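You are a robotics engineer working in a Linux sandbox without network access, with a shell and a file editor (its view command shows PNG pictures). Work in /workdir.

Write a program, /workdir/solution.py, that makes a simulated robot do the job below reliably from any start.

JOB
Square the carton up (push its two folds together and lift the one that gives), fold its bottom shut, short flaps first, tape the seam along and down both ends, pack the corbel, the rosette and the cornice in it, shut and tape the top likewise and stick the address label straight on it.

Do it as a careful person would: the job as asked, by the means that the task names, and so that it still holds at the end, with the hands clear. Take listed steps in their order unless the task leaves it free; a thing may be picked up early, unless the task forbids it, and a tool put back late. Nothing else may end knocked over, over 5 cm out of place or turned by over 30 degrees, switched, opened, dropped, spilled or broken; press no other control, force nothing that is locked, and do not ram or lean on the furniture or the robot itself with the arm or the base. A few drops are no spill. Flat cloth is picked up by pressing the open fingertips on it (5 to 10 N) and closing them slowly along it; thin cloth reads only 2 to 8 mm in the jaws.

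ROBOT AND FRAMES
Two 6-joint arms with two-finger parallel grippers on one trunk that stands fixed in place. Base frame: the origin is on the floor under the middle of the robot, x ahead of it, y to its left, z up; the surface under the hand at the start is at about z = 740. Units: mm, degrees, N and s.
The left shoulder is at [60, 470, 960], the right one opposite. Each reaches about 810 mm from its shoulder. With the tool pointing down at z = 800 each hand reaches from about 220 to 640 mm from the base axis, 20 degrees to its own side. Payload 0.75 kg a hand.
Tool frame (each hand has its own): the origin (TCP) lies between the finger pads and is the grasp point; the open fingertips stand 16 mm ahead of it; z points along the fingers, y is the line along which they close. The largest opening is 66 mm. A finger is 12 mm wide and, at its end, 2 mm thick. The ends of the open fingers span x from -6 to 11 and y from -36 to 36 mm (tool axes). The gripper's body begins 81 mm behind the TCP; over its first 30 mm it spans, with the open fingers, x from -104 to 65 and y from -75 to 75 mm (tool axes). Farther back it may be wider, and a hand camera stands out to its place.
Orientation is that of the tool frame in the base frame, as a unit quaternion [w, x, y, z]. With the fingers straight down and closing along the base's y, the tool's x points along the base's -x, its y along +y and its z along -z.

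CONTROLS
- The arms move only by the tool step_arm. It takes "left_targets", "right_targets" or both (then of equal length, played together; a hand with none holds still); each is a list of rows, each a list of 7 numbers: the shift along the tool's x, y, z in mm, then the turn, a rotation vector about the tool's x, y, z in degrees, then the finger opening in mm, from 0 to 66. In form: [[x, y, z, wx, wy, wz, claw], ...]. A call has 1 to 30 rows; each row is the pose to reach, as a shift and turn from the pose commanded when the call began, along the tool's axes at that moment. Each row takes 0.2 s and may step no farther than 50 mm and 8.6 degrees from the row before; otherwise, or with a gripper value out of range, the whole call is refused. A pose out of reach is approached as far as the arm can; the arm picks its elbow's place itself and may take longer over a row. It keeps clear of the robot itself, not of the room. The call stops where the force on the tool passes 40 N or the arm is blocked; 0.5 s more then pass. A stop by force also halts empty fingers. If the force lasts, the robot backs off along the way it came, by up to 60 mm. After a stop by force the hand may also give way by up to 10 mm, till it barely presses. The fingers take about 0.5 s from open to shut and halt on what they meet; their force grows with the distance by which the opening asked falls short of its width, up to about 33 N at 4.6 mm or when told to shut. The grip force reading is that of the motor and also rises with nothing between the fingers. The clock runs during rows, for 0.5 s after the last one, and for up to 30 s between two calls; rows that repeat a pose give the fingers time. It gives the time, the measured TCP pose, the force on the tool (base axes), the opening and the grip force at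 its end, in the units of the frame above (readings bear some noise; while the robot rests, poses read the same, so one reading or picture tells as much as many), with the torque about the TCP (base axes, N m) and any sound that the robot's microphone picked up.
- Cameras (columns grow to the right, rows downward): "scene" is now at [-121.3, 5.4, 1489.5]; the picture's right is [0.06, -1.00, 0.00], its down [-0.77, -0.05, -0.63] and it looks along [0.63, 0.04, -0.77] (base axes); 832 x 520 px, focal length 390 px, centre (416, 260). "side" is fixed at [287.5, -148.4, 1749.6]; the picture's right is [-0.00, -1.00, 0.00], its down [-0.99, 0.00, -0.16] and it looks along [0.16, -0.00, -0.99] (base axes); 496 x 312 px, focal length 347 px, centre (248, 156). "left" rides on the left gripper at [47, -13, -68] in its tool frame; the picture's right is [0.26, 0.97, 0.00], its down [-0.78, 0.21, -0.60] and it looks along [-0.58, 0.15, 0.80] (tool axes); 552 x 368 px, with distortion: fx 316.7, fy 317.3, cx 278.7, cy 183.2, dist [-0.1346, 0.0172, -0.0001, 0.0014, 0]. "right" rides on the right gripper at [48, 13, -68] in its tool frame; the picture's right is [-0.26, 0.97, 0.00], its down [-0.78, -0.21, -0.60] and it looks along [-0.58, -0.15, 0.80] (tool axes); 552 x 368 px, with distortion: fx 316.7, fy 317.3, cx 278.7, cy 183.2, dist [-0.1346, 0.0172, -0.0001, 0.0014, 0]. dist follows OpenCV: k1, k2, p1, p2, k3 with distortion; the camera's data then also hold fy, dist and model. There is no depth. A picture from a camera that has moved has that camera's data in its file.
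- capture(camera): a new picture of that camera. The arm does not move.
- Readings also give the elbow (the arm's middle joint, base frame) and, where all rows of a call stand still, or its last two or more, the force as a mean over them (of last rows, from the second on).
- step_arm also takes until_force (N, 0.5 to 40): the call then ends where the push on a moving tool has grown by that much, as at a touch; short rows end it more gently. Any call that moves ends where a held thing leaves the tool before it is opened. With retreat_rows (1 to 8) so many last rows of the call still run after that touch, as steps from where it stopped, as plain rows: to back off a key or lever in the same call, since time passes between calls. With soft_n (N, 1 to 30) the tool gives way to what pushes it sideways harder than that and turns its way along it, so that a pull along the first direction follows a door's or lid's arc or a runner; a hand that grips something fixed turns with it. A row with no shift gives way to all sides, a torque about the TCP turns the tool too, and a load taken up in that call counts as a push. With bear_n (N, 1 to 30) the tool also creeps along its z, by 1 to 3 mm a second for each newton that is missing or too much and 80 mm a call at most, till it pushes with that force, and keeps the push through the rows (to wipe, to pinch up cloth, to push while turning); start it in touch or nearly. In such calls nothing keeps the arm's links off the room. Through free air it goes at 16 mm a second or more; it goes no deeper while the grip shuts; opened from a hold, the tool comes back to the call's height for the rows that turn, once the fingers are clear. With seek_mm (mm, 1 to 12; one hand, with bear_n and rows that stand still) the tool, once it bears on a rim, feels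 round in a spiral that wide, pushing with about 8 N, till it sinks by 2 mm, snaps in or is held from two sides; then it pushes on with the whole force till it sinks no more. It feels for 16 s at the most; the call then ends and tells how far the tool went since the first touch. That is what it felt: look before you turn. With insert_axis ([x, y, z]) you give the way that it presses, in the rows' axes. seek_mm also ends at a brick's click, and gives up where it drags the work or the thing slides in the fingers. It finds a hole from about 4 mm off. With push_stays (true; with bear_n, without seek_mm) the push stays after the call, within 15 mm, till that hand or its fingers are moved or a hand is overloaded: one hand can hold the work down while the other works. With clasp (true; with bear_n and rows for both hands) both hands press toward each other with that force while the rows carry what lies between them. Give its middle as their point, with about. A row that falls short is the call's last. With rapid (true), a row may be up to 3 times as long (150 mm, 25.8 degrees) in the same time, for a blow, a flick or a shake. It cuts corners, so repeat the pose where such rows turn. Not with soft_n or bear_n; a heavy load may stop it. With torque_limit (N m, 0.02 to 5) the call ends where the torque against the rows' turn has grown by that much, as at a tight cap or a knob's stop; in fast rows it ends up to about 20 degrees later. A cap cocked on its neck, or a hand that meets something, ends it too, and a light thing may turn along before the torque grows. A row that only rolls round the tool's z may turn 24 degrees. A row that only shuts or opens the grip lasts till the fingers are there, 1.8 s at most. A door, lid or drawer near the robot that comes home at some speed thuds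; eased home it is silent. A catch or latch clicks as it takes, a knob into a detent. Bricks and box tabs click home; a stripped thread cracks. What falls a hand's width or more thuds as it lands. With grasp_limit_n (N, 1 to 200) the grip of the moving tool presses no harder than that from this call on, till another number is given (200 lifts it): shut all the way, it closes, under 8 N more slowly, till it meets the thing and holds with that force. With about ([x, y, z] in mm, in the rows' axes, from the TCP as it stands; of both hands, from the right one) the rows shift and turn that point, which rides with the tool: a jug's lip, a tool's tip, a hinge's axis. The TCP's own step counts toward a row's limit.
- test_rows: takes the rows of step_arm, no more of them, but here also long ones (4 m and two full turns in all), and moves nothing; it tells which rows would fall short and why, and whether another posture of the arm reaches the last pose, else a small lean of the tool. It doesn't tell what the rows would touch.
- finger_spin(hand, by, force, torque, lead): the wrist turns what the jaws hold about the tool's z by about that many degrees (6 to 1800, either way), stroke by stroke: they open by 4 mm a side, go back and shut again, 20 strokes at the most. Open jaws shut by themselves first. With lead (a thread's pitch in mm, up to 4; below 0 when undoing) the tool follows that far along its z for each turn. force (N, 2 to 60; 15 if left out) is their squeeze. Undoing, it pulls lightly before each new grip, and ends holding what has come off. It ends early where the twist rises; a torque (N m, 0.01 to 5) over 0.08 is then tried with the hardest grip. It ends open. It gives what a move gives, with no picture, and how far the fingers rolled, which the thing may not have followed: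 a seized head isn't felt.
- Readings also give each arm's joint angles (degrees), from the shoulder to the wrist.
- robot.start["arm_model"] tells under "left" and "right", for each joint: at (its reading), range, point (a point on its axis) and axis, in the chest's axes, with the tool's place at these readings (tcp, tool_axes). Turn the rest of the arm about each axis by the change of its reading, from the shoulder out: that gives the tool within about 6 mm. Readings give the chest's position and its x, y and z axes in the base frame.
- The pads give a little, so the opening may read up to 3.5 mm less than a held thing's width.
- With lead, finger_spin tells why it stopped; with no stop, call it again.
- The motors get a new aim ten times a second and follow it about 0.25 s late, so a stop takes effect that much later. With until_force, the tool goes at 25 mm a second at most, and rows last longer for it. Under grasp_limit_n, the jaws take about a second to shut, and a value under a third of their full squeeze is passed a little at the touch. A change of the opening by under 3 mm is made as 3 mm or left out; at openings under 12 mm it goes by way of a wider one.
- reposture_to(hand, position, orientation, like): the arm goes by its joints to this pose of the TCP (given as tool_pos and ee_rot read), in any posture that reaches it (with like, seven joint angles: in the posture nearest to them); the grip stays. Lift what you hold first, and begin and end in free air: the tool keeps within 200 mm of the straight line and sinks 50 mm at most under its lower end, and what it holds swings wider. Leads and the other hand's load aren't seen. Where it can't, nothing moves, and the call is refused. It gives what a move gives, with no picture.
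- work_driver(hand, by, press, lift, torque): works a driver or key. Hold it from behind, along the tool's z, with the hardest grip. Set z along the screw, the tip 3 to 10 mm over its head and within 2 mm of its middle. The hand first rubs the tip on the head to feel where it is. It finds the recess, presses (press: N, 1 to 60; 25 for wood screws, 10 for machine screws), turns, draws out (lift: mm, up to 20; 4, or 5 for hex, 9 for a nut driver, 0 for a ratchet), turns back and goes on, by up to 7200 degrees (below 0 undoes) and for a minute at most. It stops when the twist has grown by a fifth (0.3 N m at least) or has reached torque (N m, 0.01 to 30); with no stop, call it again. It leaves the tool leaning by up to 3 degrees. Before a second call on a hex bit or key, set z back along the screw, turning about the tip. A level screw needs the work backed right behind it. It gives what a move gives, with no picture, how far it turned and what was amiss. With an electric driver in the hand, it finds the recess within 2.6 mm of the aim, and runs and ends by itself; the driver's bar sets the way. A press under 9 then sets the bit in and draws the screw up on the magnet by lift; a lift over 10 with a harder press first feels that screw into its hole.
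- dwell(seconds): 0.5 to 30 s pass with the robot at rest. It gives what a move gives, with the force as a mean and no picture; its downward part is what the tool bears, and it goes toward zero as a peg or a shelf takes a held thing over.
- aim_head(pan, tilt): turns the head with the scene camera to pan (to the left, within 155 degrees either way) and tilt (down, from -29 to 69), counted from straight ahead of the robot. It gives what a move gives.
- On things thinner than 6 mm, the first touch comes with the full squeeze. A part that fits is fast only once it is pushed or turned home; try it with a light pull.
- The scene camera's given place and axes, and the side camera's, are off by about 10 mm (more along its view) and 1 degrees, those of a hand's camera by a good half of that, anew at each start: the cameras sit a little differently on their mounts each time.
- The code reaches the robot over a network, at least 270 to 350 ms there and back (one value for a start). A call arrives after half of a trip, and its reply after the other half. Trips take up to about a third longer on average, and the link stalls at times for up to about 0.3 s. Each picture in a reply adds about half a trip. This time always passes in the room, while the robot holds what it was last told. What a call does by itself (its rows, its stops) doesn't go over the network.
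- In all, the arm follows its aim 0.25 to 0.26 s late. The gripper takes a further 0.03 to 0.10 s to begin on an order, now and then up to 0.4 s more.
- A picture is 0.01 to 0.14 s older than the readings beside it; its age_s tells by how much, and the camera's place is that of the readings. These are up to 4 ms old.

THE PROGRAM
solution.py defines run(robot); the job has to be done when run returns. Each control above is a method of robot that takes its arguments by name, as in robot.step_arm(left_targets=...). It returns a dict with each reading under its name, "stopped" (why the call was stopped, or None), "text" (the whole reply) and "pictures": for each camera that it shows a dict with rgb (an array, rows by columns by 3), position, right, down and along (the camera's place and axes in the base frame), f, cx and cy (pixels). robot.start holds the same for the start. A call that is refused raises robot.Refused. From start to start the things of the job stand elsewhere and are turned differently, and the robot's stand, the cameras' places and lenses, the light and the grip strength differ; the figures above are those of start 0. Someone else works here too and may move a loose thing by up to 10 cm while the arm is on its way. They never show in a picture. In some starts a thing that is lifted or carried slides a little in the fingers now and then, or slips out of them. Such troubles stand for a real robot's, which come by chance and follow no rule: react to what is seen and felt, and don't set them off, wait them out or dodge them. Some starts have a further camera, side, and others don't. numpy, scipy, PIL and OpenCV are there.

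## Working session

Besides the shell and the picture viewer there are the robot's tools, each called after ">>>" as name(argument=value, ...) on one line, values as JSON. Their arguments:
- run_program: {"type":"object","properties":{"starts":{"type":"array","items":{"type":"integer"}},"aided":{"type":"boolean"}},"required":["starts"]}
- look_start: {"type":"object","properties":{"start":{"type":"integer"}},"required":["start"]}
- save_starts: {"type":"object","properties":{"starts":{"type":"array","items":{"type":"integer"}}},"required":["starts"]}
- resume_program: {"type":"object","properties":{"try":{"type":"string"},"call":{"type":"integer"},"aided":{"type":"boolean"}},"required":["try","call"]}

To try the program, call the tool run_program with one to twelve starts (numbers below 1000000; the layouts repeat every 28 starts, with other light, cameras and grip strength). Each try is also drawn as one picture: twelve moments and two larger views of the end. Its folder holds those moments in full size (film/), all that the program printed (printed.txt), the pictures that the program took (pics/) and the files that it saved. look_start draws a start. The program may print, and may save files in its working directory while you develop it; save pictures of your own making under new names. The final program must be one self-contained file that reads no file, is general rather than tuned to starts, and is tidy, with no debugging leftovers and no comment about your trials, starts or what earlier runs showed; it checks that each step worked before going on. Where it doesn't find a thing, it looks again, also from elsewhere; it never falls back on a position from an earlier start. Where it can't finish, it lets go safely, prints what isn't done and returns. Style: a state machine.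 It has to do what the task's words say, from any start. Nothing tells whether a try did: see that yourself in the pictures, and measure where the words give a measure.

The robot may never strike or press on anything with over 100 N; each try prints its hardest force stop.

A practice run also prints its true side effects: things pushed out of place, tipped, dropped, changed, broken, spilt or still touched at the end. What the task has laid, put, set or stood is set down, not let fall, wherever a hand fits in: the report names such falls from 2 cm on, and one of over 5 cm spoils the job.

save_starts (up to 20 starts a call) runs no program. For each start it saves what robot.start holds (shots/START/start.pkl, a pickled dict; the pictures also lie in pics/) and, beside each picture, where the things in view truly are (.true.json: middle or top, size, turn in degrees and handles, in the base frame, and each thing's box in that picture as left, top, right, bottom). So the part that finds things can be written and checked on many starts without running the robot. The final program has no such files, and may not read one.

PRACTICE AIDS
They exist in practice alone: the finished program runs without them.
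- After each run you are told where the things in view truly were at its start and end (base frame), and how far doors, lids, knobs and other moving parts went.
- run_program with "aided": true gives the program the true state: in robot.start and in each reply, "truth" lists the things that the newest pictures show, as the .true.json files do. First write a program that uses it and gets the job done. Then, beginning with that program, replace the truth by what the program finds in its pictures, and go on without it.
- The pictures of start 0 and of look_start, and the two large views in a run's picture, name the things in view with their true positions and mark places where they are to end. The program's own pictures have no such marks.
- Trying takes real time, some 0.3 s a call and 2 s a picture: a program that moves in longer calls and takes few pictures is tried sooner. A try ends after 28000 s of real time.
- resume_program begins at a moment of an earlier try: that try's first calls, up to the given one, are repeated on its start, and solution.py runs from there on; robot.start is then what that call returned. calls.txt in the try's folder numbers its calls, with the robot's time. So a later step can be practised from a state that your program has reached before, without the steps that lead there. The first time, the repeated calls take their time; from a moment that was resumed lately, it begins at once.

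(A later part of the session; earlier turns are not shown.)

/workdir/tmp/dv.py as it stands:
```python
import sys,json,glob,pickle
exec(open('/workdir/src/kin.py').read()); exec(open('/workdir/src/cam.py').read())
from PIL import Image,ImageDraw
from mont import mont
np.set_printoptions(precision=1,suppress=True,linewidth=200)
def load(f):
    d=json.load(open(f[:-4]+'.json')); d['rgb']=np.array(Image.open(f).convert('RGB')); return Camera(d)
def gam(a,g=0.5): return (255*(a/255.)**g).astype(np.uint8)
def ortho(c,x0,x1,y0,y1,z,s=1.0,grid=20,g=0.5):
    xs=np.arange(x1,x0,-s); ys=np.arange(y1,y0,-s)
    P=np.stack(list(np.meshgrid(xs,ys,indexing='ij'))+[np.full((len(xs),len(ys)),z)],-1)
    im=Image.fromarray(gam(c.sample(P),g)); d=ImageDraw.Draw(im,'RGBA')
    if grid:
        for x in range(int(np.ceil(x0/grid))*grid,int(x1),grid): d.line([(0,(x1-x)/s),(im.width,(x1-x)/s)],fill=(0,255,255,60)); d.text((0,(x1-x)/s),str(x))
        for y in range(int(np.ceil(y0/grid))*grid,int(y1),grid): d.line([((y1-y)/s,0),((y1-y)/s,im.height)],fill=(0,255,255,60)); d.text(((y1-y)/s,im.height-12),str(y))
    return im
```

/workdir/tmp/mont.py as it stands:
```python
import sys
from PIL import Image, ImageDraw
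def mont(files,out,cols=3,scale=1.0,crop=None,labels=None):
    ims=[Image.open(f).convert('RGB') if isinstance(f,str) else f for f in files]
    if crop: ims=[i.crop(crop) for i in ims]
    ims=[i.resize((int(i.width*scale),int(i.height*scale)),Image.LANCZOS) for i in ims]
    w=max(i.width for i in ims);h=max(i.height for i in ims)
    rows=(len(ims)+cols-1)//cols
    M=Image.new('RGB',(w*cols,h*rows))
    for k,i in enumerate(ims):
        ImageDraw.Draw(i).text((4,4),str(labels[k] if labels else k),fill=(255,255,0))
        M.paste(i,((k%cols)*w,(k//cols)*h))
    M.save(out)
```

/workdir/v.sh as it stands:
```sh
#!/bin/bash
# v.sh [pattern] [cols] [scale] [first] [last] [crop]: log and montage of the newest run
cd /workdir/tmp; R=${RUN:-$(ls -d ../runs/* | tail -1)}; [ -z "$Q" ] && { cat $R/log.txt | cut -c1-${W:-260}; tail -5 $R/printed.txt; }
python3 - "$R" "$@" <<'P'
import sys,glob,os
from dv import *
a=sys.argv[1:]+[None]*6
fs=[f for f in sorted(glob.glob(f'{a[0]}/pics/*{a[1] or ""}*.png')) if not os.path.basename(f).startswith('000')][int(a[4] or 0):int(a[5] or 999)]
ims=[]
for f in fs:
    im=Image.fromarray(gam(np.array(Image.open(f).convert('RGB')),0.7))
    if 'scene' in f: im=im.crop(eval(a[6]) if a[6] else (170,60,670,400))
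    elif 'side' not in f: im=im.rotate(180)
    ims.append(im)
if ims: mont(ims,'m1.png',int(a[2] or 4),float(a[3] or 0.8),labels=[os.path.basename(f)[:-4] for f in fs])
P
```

View /workdir/tmp/m2.png

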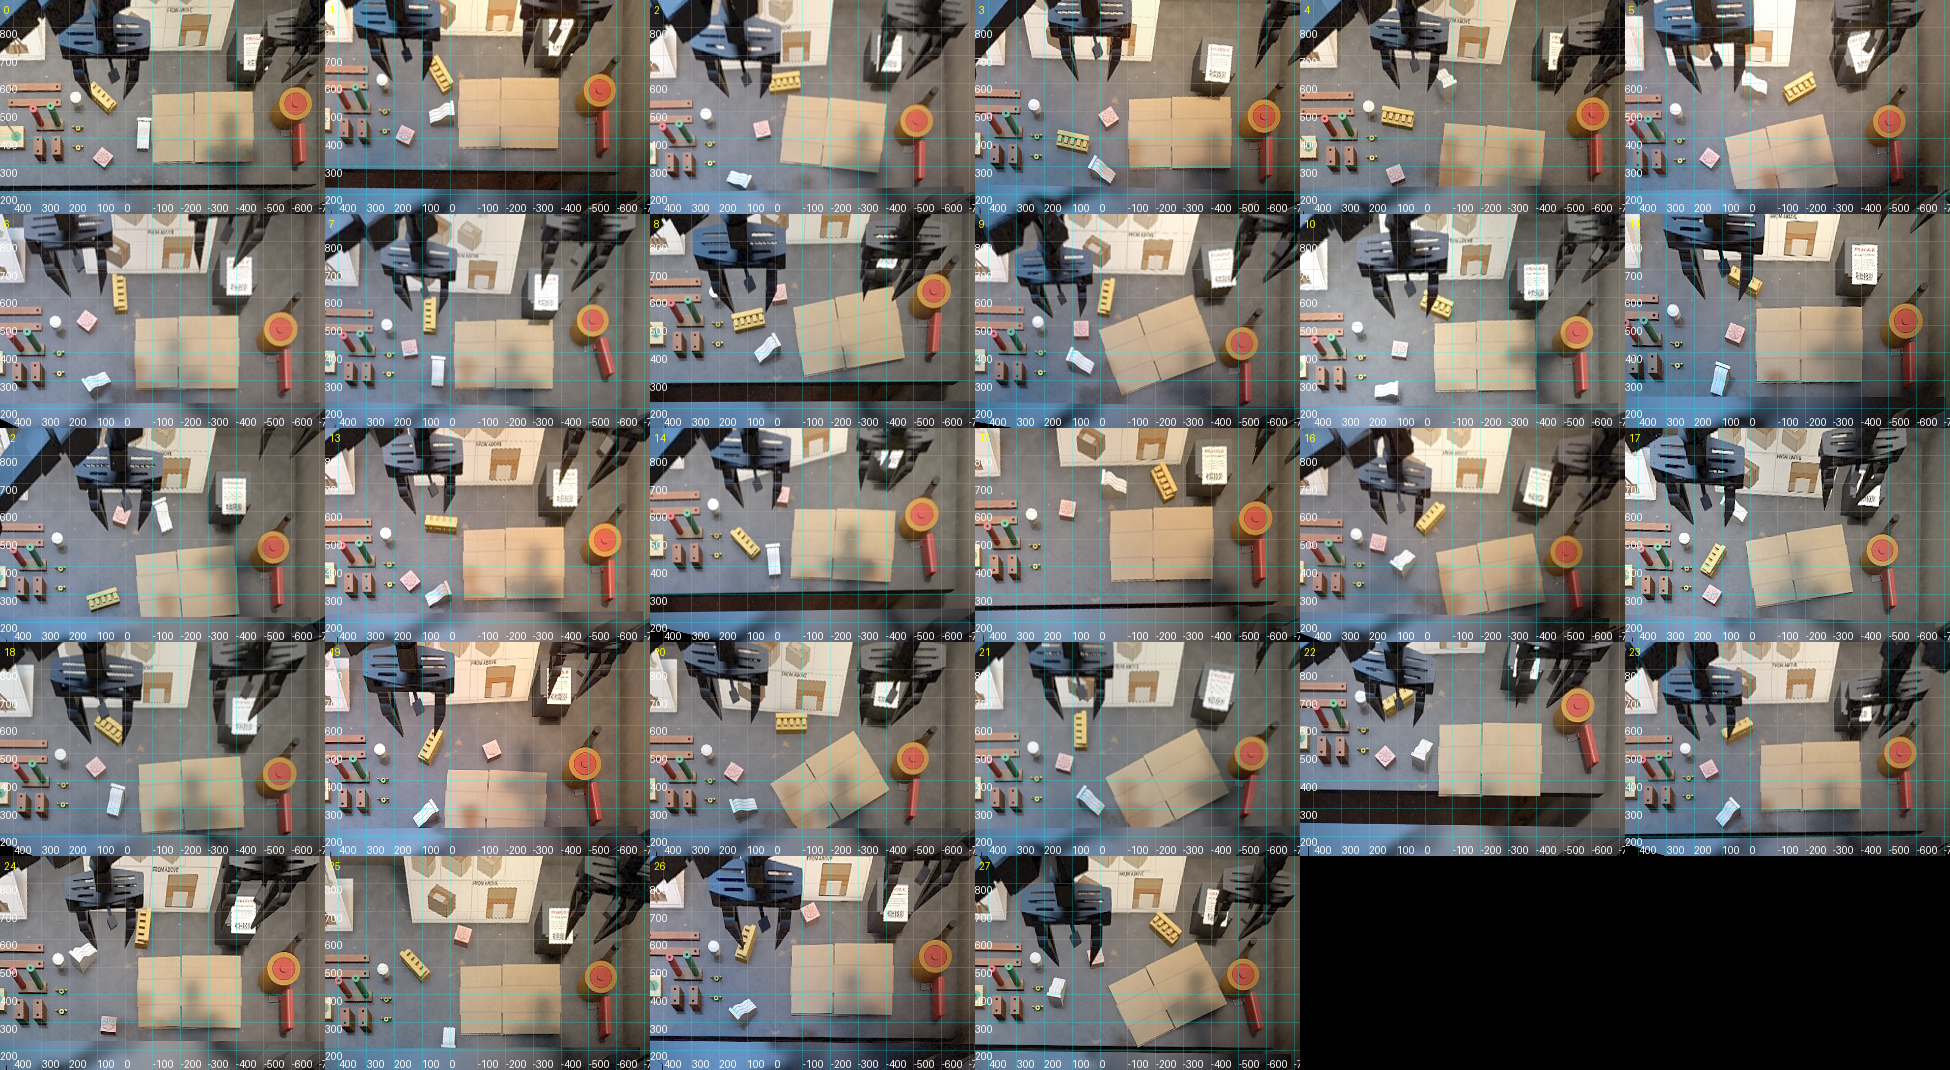

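```bash
cd /workdir/tmp
python3 - <<'E'
from dv import *
ims=[];L=[]
for nm in ('corbel','cornice','rosette'):
    c=[]
    for n in range(28):
        for cam in ('left','right'):
            f=f'../shots/{n}/pics/000_{cam}'
            d=json.load(open(f+'.true.json'))
            for x in (d if isinstance(d,list) else d.get('things',d)):
                if x['name']==nm:
                    b=x['box']
                    if b[0]>3 and b[1]>3 and b[2]<548 and b[3]<364: c.append(((b[2]-b[0])*(b[3]-b[1]),f,b,x['yaw']))
    c.sort(reverse=True)
    for a,f,b,y in c[:7]:
        m=((b[0]+b[2])//2,(b[1]+b[3])//2)
        ims.append(Image.open(f+'.png').convert('RGB').crop((m[0]-65,m[1]-65,m[0]+65,m[1]+65)).rotate(180).resize((280,280),Image.LANCZOS)); L.append(f'{f.split("/")[2]} {y}')
mont(ims,'m1.png',7,1,labels=L)
E
```

```text
Traceback (most recent call last):
  File "<stdin>", line 11, in <module>
KeyError: 'box'
```

View /workdir/tmp/m1.png

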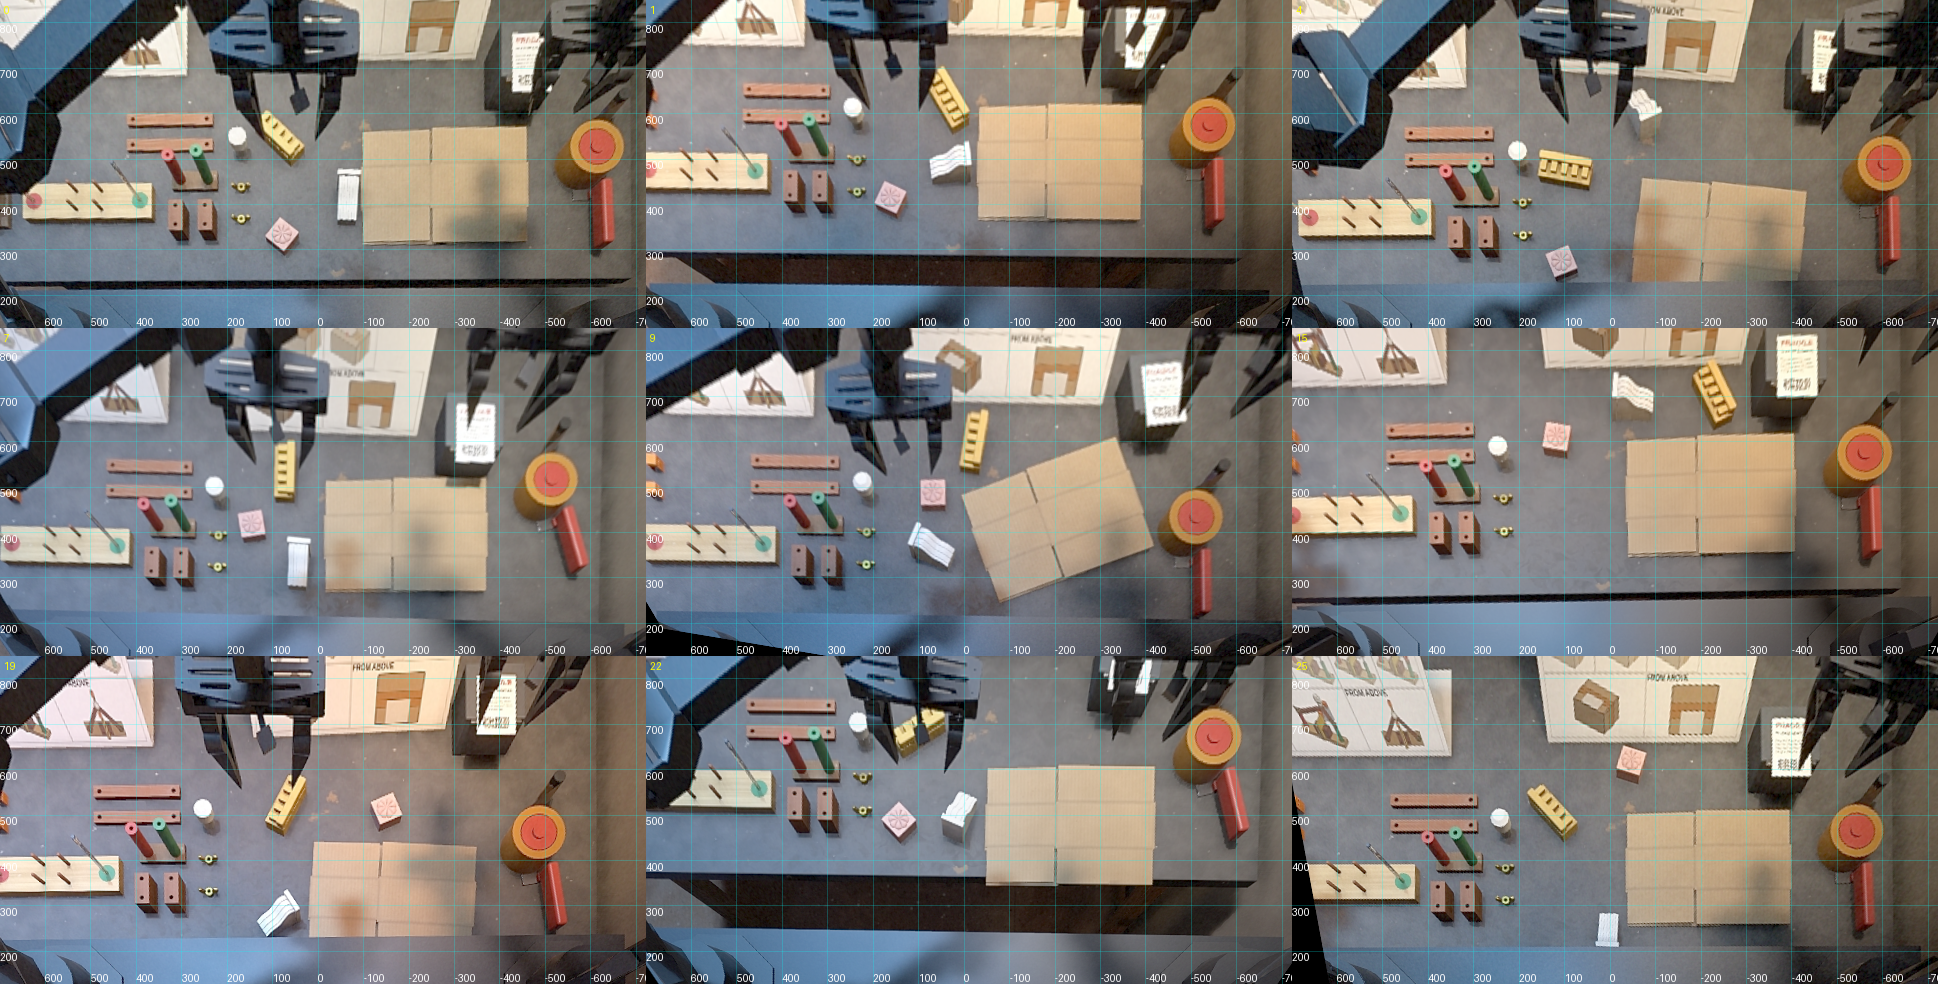

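```bash
cd /workdir/tmp && rm -f m1.png && sed -i 's|^cd /workdir/tmp; R=|cd /workdir/tmp; rm -f m1.png; R=|' ../v.sh && python3 - <<'E'
from dv import *
ims=[];L=[]
for nm in ('corbel','cornice','rosette'):
    c=[]
    for n in range(28):
        for cam in ('left','right'):
            f=f'../shots/{n}/pics/000_{cam}'
            d=json.load(open(f+'.true.json'))
            for x in (d if isinstance(d,list) else d.get('things',d)):
                if x['name']==nm and 'box' in x:
                    b=x['box']
                    if b[0]>3 and b[1]>3 and b[2]<548 and b[3]<364: c.append(((b[2]-b[0])*(b[3]-b[1]),f,b,x['yaw']))
    c.sort(reverse=True)
    for a,f,b,y in c[:6]:
        m=((b[0]+b[2])//2,(b[1]+b[3])//2)
        ims.append(Image.open(f+'.png').convert('RGB').crop((m[0]-65,m[1]-65,m[0]+65,m[1]+65)).rotate(180).resize((260,260),Image.LANCZOS)); L.append(f'{f.split("/")[2]} {y}')
mont(ims,'m1.png',6,1,labels=L)
E
```

```text
(no output)
```

View /workdir/tmp/m1.png

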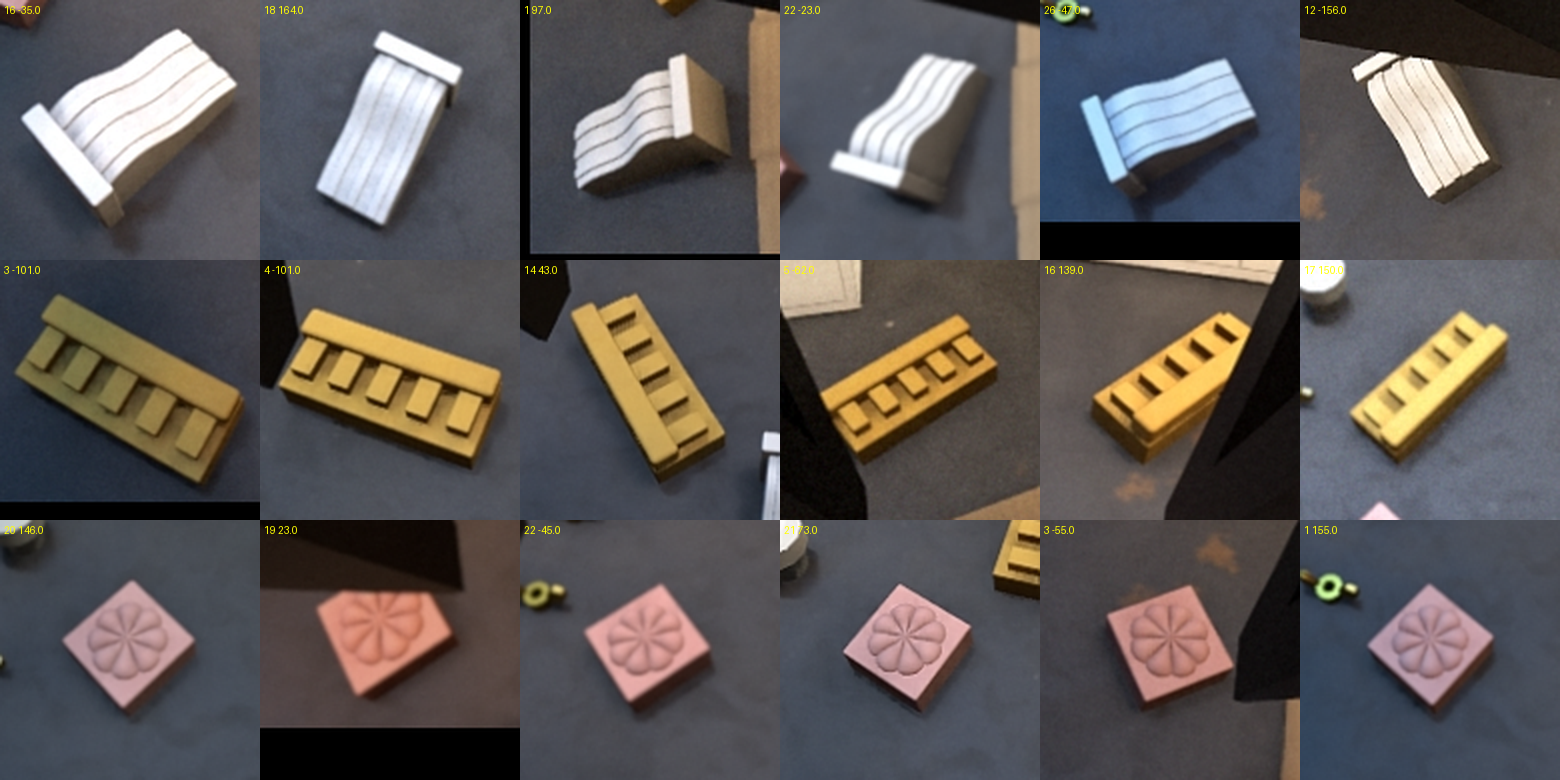

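```bash
cd /workdir && for r in 014 017 025; do echo "#### $r"; sed -n '/^def run(robot)/,$p' runs/${r}_*/solution.py; cut -c1-190 runs/${r}_*/log.txt | head -30; done; echo '#### 033'; cat tmp/run033.py
```

```text
#### 014
def run(robot):
    rig=Rig(Spy(robot)); L,R=rig.left,rig.right
    X=440
    RL=aim(-90,45,-90); R0=aim(90,8); RR=aim(90,40)
    rig.swing('left',tip([X,80,930],RL)); rig.swing('right',tip([X,-415,930],R0))
    rig.robot.aim_head(pan=-5,tilt=50)
    for dx,z in ((0,850),(60,900),(-40,860),(0,900),(0,800)):
        rig.go(tip([X+dx,55,z],RL),tip([X+dx,-415,z],R0),grips={'left':0,'right':50})
    rig.go(tip([X,75,752],RL),tip([X,-415,750],R0)); 
    rig.move(tip([X,70,738],RL),tip([X,-415,742],R0),speed=40); show(rig,'down')
    rig.move(right=tip([X,-300,743],R0),speed=60); show(rig,'slid')
    rig.go(right=[tip([X,-315,760],R0),tip([X,-315,756],RR)]); 
    rig.move(right=tip([X,-310,740],RR),speed=30)
    rig.move(right=tip([X,-290,740],RR),speed=30); show(rig,'in',('right','left','scene'))
    mark(rig,'down')
    A=tips(L).copy(); C=tips(R).copy(); say(A,C)
    for a,P in ((0,6),(4,6),(8,6),(12,6),(12,9),(12,12),(12,15),(12,18),(12,21),(12,24)):
        c,s=cs(a); u=vec(0,c,-s)
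        R.push=u*P; L.push=-u*P
        rig.move(tip([X,70,738],RL),tip([X,70-360*c,743+360*s],RR),speed=40,hold=2); show(rig,f'a{a} P{P} d{np.linalg.norm(tips(L)-tips(R)):.0f}')
        if rig.robot.truth['carton left wall']['now']>10: break
    rig.look('left'); rig.look('right')
    mark(rig,'gave')
#26 down: c[] yNone tNone? L=2 B=178 b[0 - 0? 0 ] t[0 - 0? 0 ]  | l e[ 4 -1  4] F[-12  10  15] r e[-2  0  0] F[-6  1  8]
#28 slid: c[] yNone tNone? L=2 B=178 b[0 - 0 0 ] t[0 - 0 0 ]  | l e[ 5 -2  4] F[-8  7  9] r e[3 0 0] F[-7 -3  3]
   STOP 31 ['stopped in row 4 (right hand): the force on the tool passed its limit at 40 N (the readings are from after the stop); the commanded pose is now the measured one']
#34 in: c[446, -41, 742] y-91.0 t0 L=2 B=178 R=2 b[0 -0 0 0? ] t[0 -0 0? 0 ]  | l e[0 0 0] F[-3  2  3] r e[0 0 0] F[1 1 0]
MARK down call 35
[444.9  67.3 742.6] [ 452.  -309.2  747.3]
#37 a0 P6 d364: c[444, -42, 742] y-90.0 t0 L=2 B=178 R=2 b[0 -0 0 0 ] t[0 -0 0? 0 ]  | l e[ 0 -5  4] F[ 8 -1  0] r e[  8 -10   4] F[  4 -12   3]
#39 a4 P6 d363: c[444, -37, 749] y-91.0 t4 L=2 B=178 R=2 b[0 -0 0 0? ] t[0 -0 0 0 ]  | l e[ 2 -2  4] F[9 1 0] r e[ 5 -4  4] F[ 6 -6 -6]
#41 a8 P6 d363: c[443, -36, 756] y-91.0 t8 L=2 B=178 R=2 b[0 -0 0 0? ] t[0 -0 0 0 ]  | l e[ 2 -1  4] F[4 5 0] r e[ 4 -4  4] F[ 7 -7 -7]
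#43 a12 P6 d362: c[444, -35, 764] y-91.0 t12 L=2 B=178 R=2 b[0 -0 0 0? ] t[0 -0 0 0 ]  | l e[ 2 -1  4] F[3 6 0] r e[ 4 -2  5] F[ 0 -6 -6]
#45 a12 P9 d362: c[444, -35, 764] y-91.0 t12 L=3 B=177 R=3 b[0 -0 0 0? ] t[0 -0 0 0 ]  | l e[ 2 -1  4] F[ 2  8 -1] r e[ 4 -2  7] F[  0 -10  -4]
#47 a12 P12 d346: c[442, -42, 742] y-90.0 t0 L=35 B=145 R=35 b[0 -0 0 0 ] t[0 -0 0? 0 ]  | l e[-2 -6  5] F[ 3  7 -4] r e[ 1 10  9] F[ 2 -8 -2]
MARK gave call 50
#### 017
def run(robot):
    rig,_=resume(robot,'014','gave'); L,R=rig.left,rig.right
    X=440
    c,s=cs(35); D=tips(R)-150*vec(0,-c,s); say(D)
    for a in (45,60,75,87):
        c,s=cs(a); u=unit(vec(0,210+150*c,-150*s))
        R.push=u*5; L.push=-u*5*vec(1,1,0)
        rig.move(L.want,tip(D+150*vec(0,-c,s),aim(90,40)),speed=40)
    R.push=vec(0,3,-12); L.push=vec(0,0,0)
    rig.move(L.want,R.want,hold=2)
    rig.move(left=shifted(L.want,vec(0,25,25)),speed=40); show(rig,'alone')
    C,yaw=frame(rig); H=apply(C,vec(-44,106.5,85))
    def lp(b,r,hd,off=3):
        c,s=cs(b); return tip(H+C[:3,:3]@(vec(-c,-s,0)*r+vec(-s,c,0)*off),aim(hd,72))
    rig.move(left=shifted(L.want,vec(0,30,120)))
    say(L.q); rig.go(left=rig.by_joints('left',shifted(lp(0,55,-55,40),vec(0,0,80)))); say(L.q)
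    rig.go(left=lp(0,55,-55,20)); show(rig,'ready')
    mark(rig,'ready')
    rig.move(left=[lp(b,55,-55+b/3) for b in (0,15,30,45)],speed=60); show(rig,'b45')
    rig.move(left=[lp(b,55,-55+b/3) for b in (30,15,0)],speed=60); show(rig,'b45 back')
    rig.move(left=[lp(b,55,-55+b/3) for b in (15,30,45,60,75,90)],speed=60); show(rig,'b90')
    rig.move(left=[lp(b,55,-55+b/3) for b in (75,60,45,30,15)],speed=60); show(rig,'b90 back')
    rig.move(left=[lp(b,55-b/4,-55+b/3) for b in (15,30,45,60,75,90,105,120)],speed=60); show(rig,'b120')
    mark(rig,'b120')
    rig.move(left=[lp(b,55-b/4,-55+b/3) for b in (105,90,75,60,45,30)],speed=60); show(rig,'b120 back')
    rig.move(left=[lp(b,55-b/4,-55+b/3) for b in (45,60,75,90,100)],speed=60); show(rig,'b100')
    R.push=vec(0,0,0)
    rig.move(right=shifted(R.want,vec(0,-40,20)),speed=40); show(rig,'right off')
    rig.move(left=shifted(L.want,vec(-60,40,0)),speed=40); show(rig,'left off')
    rig.wait(5); show(rig,'later')
[ 441.4 -149.5  742.1]
#57 alone: c[442, -42, 742] y-90.0 t0 L=90 B=90 R=90 b[0 -0 0? 0 ] t[0 -0 0? 0? ]  | l e[ 2 -4  9] F[ 8 -6 -8] r e[-3  6  2] F[ 3 -1 20]
[ 26.8  23.8 100.3  58.1  48.4 -11.7]
[ 49.9  12.3 140.9  -6.9 -45.3   3.5]
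#63 ready: c[442, -42, 742] y-90.0 t0 L=90 B=90 R=90 b[0 -0 0 0 ] t[0? -0 0? 0 ]  | l e[-1  1  0] F[ 4 -3  4] r e[-2  6  2] F[-2 -2 18]
MARK ready call 64
#66 b45: c[442, -42, 742] y-90.0 t0 L=90 B=90 R=90 b[42 -0 0 0 ] t[0 -0 0? 0 ]  | l e[ 1  3 -3] F[-4 10  7] r e[-2  5  2] F[-2 -4 20]
#68 b45 back: c[442, -42, 742] y-90.0 t0 L=90 B=90 R=90 b[19 -0 0 0 ] t[0? -0 0? 0 ]  | l e[-3 -2  2] F[ 4 -4 -8] r e[-2  5  2] F[-1 -2 19]
#70 b90: c[443, -42, 742] y-90.0 t0 L=89 B=91 R=89 b[80 -0 0 0 ] t[0 -0 0? 0 ]  | l e[-6 -3 -2] F[-5  9  5] r e[-2  5  2] F[-2 -3 19]
#72 b90 back: c[443, -42, 742] y-90.0 t0 L=89 B=91 R=89 b[40 -0 0 0 ] t[0? -0 0? 0 ]  | l e[-4  0  1] F[ 4 -6 -8] r e[-2  5  2] F[-2 -2 19]
#74 b120: c[462, -35, 742] y-100.0 t0 L=88 B=92 R=88 b[57 -0 0 0 ] t[0 -0 0? 0 ]  | l e[-3  0 -2] F[-3  8  5] r e[-2  4  1] F[-2 -2 17]
MARK b120 call 75
#77 b120 back: c[462, -35, 742] y-100.0 t0 L=88 B=92 R=88 b[40 -0 0 0 ] t[0? -0 0? 0 ]  | l e[-3  0 -1] F[ 3 -7 -8] r e[-2  4  0] F[-2 -2 18]
#79 b100: c[471, -33, 742] y-104.0 t0 L=87 B=93 R=87 b[42 -0 0 0 ] t[0 -0 0? 0 ]  | l e[-3 -2 -1] F[-3  8  5] r e[-2  5  0] F[-2 -2 16]
#81 right off: c[472, -31, 743] y-105.0 t1 L=84 B=96 R=84 b[41 -0 -2 0 ] t[0 -0 0? 0 ]  | l e[-3 -2 -1] F[-2  5  5] r e[1 2 4] F[ 9  4 -4]
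#83 left off: c[472, -30, 743] y-105.0 t1 L=83 B=97 R=83 b[41 -0 -2 0 ] t[0? -0 0? 0 ]  | l e[0 1 0] F[ 3 -7 -8] r e[1 1 5] F[ 8  4 -3]
#85 later: c[472, -30, 743] y-105.0 t1 L=83 B=97 R=83 b[41 -0 -2 0 ] t[0? -0 0? 0 ]  | l e[-1  3  1] F[ 2 -6 -7] r e[0 1 5] F[ 7  3 -3]
#### 025
def run(robot):
    rig=fresh(robot,85); L,R=rig.left,rig.right
    rig.move(shifted(L.want,vec(-20,60,120)),shifted(R.want,vec(0,-60,80)))
    rig.go(left=rig.by_joints('left',tip([330,250,1020],aim(-60,30))))
    show(rig,'clear')
    B=vec(*rig.robot.truth['carton back wall']['centre']); h0=rig.robot.truth['carton']['yaw']+90
    v=vec(*cs(h0),0); p0=B-38*v; H=25; p1=vec(385,-110,902)+76.5*vec(*cs(H),0)
    R0=aim(h0,90,-90)
    rig.go(right=rig.by_joints('right',tip(p0-110*v+vec(0,-40,90),R0)),grips={'right':40})
    rig.go(right=tip(p0-105*v,R0))
    rig.go(right=tip(p0,R0),speed=80)
    rig.fingers('right',0)
    def P(s): return tip(p0*(1-s)+p1*s+vec(0,0,70*math.sin(math.pi*s)**.6+15*s),aim(h0+(H-h0)*s,90*min(1,max(0,1-(s-.1)/.8)),-90))
    rig.move(right=[P(s) for s in np.linspace(0,1,21)[1:]],speed=100)
    rig.go(right=R.want)
    rig.move(right=tip(p1,aim(H,0,-90)),speed=30); show(rig,'down')
    mark(rig,'down')
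    Bc=vec(*rig.robot.truth['carton back wall']['centre']); h=rig.robot.truth['carton']['yaw']
    K=pose(vec(*Bc[:2],740)-76.5*vec(*cs(h+90),0),turn(EZ,h)); say(K[:3,3],h)
    Z=172
    def kp(s,n,z,hd,lean,roll,y=0): return tip(apply(K,vec(s,n,Z+z)),aim(h+hd,lean,roll),y)
    def kv(*a): return K[:3,:3]@vec(*a)
    def arc(b,r,off):
        c,s=cs(b); return r*s-off*c, r*c+off*s
    def near(b,r,off=8,up=0):
        d,z=arc(b,r,off); return kp(-105+d,-35,z-4+up,0,55,0)
    rig.go(rig.by_joints('left',near(30,55,60,20)),grips={'left':30})
    rig.go(near(30,55,25),speed=100); show(rig,'ready')
    for bs in ((40,55),(70,),(80,),(90,)):
        c,s=cs(bs[-1]); L.push=kv(c,0,-s)*3; R.push=kv(-2,0,0)
        rig.move([near(b,55-(b-35)/5,4) for b in bs],R.want,speed=50); show(rig,f'near{bs[-1]}')
    L.push=vec(0,0,-10); rig.move(L.want,hold=2); show(rig,'press',('left','scene'))
    R.push=vec(0,0,0); rig.fingers('right',30); rig.move(right=[shifted(R.want,vec(0,0,40)),tip(p1+vec(0,0,110),aim(H,15,-90))],speed=80); 
    show(rig,'let go')
    mark(rig,'near',K=K,h=h)
#92 clear: c[472, -30, 743] y-105.0 t1 L=83? B=97 R=83 b[41? -0 -2? 0 ] t[- -0 0? 0 ]  | l e[ 0 -1  0] F[-6  4 -4] r e[ 1 -2 16] F[ 2  1 -2]
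#108 down: c[308, -122, 865] y-66.0 t90 L=82 B=98 R=82 b[40 -0 -3 0 ] t[0 -0 0? 0 ]  | l e[ 3 -1  2] F[-1  1  0] r e[0 0 3] F[14 13  4]
MARK down call 109
[ 385.1 -109.1  740. ] -66.0
#117 ready: c[307, -122, 865] y-66.0 t90 L=82 B=98 R=82 b[40 -0 -4 0 ] t[0 -0 0? 0 ]  | l e[ 0 -1  1] F[ 0 -1 -3] r e[ 0 -1  3] F[ 5  6 -1]
#119 near55: c[308, -131, 864] y-64.0 t89 L=87 B=93 R=87 b[69 -0 -2 0 ] t[0 -0? 1 0 ]  | l e[ 0  0 -4] F[-4 10  6] r e[-5  4  4] F[ 2  0 -3]
#121 near70: c[308, -133, 864] y-64.0 t89 L=87 B=93 R=87 b[83 -0 -2 0 ] t[0 -0? 0 0 ]  | l e[-1  0 -3] F[-4  7  7] r e[-5  4  4] F[ 2  0 -3]
#123 near80: c[308, -133, 864] y-64.0 t89 L=87 B=93 R=87 b[94 -0 -2 0 ] t[0 -0? 0 0 ]  | l e[ 0  0 -4] F[0 5 6] r e[-5  5  4] F[ 2  1 -2]
#125 near90: c[308, -133, 864] y-64.0 t89 L=87 B=93 R=87 b[103 -0 -2 0 ] t[0 -0? 1 0 ]  | l e[ 0  0 -6] F[2 0 3] r e[-6  5  4] F[ 1  1 -2]
#128 press: c[305, -130, 865] y-64.0 t89 L=87 B=93 R=87 b[116 -0 -2 0 ] t[0 -0? 2 0 ]  | l e[ -2   4 -20] F[ 0  1 10] r e[-8  7  4] F[ 1  2 -4]
#131 let go: c[305, -129, 865] y-64.0 t90 L=87 B=93 R=87 b[116 -0 -3 0 ] t[0 -0? 3 -0 ]  | l e[ -3   5 -21] F[ 0  2 10] r e[-3  1  2] F[13 14  4]
MARK near call 132
#### 033
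def run(robot):
    rig,x=resume(robot,'025','down'); L,R=rig.left,rig.right
    rig.go(rig.by_joints('left',tip([300,200,1060],aim(-60,20)),1),grips={'left':66})
    h=-65; K=pose(vec(378,-85,740),turn(EZ,h)); Z=172
    def kp(s,n,z,hd,lean,roll,y=0): return tip(apply(K,vec(s,n,Z+z)),aim(h+hd,lean,roll),y)
    def kv(*a): return K[:3,:3]@vec(*a)
    def arc(b,r,off):
        c,s=cs(b); return r*s-off*c, r*c+off*s
    def hold(a,up): c,s=cs(a); return kp(76.5*c,76.5*s,-10+up,a,0,-90)
    rig.go(right=[shifted(R.want,vec(0,0,12)),hold(90,12)],speed=60); rig.move(right=hold(90,-1),speed=30)
    N=[-25]
    def lv(d,z): return kp(-105+d,N[0],z,0,15,90)
    def near(b,r,off):
        d,z=arc(b,r,off); return lv(d-34,z-13)
    def crease(sq):
        rig.go(near(0,50,28)); show(rig,'over',('left','scene'))
        for bs in ((15,30,45),(60,75,90)):
            c,s=cs(bs[-1]); L.push=kv(c,0,-s)*2.5; R.push=kv(-sq,0,0)
            rig.move([near(b,46,3) for b in bs],R.want,speed=60); show(rig,f'near{bs[-1]}')
        L.push=vec(0,0,-2); R.push=vec(0,0,0)
        rig.move(lv(9,-35),R.want,speed=50); rig.fingers('left',16); show(rig,'creased'); say(L.opening)
        L.push=vec(0,0,0); rig.fingers('left',66); rig.move([lv(9,-35),lv(9,15),lv(-50,60),lv(-75,70)],speed=100); show(rig,'short')
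    rig.go(rig.by_joints('left',near(0,70,45)))
    crease(2)
    rig.go(right=[hold(90,12)]+[hold(a,12) for a in np.linspace(90,-90,25)[1:]],speed=120); rig.move(right=hold(-90,-1),speed=30); show(rig,'turned')
    N[0]=15; crease(1)
    mark(rig,'short',K=K,h=h)
    def ll(n,z,s=-60): return kp(s,n,z,0,32,0)
    def first(b,r,off):
        d,z=arc(b,r,off); return ll(75-d,z)
    rig.go(rig.by_joints('left',ll(115,70,-150)),grips={'left':0})
    rig.go(first(0,55,35)); show(rig,'first0')
    for bs in ((0,15,30),(45,60),(75,90)):
        c,s=cs(bs[1]); L.push=kv(0,-c,-s)*2.8
        rig.move([first(b,48,3+5*cs(b)[0]) for b in bs],speed=60); show(rig,f'first{bs[-1]}')
    L.push=vec(0,0,-10); rig.move(L.want,hold=2); show(rig,'press',('left','scene'))
    mark(rig,'first',K=K,h=h)
    R.push=vec(0,0,0); rig.fingers('right',50)
    def rv(n,z,s=60): return kp(s,n,z,-90,0,-90)
    def second(b,r,off):
        d,z=arc(b,r,off); return rv(-75+d+25,z)
    rig.move(right=[rv(-76,50,40),second(0,52,12)],speed=80)
    for bs in ((15,30),(45,60),(75,90)):
        c,s=cs(bs[1]); R.push=kv(0,c,-s)*2.8
        rig.move(right=[second(b,50,3) for b in bs],speed=60); show(rig,f'second{bs[1]}')
    R.push=vec(0,0,-8); rig.move(right=R.want,hold=2)
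    L.push=vec(0,0,0); rig.move(ll(15,18),speed=60); rig.go(ll(0,15),grips={'left':56}); L.push=vec(0,0,-10); rig.move(ll(0,3),speed=30,hold=1)
    R.push=vec(0,0,0)
    rig.go(right=shifted(R.want,kv(30,0,60))); rig.go(right=rig.by_joints('right',tip([400,-400,1000],aim(10,0))))
    show(rig,'shut',('left','scene'))
    mark(rig,'shut')
```

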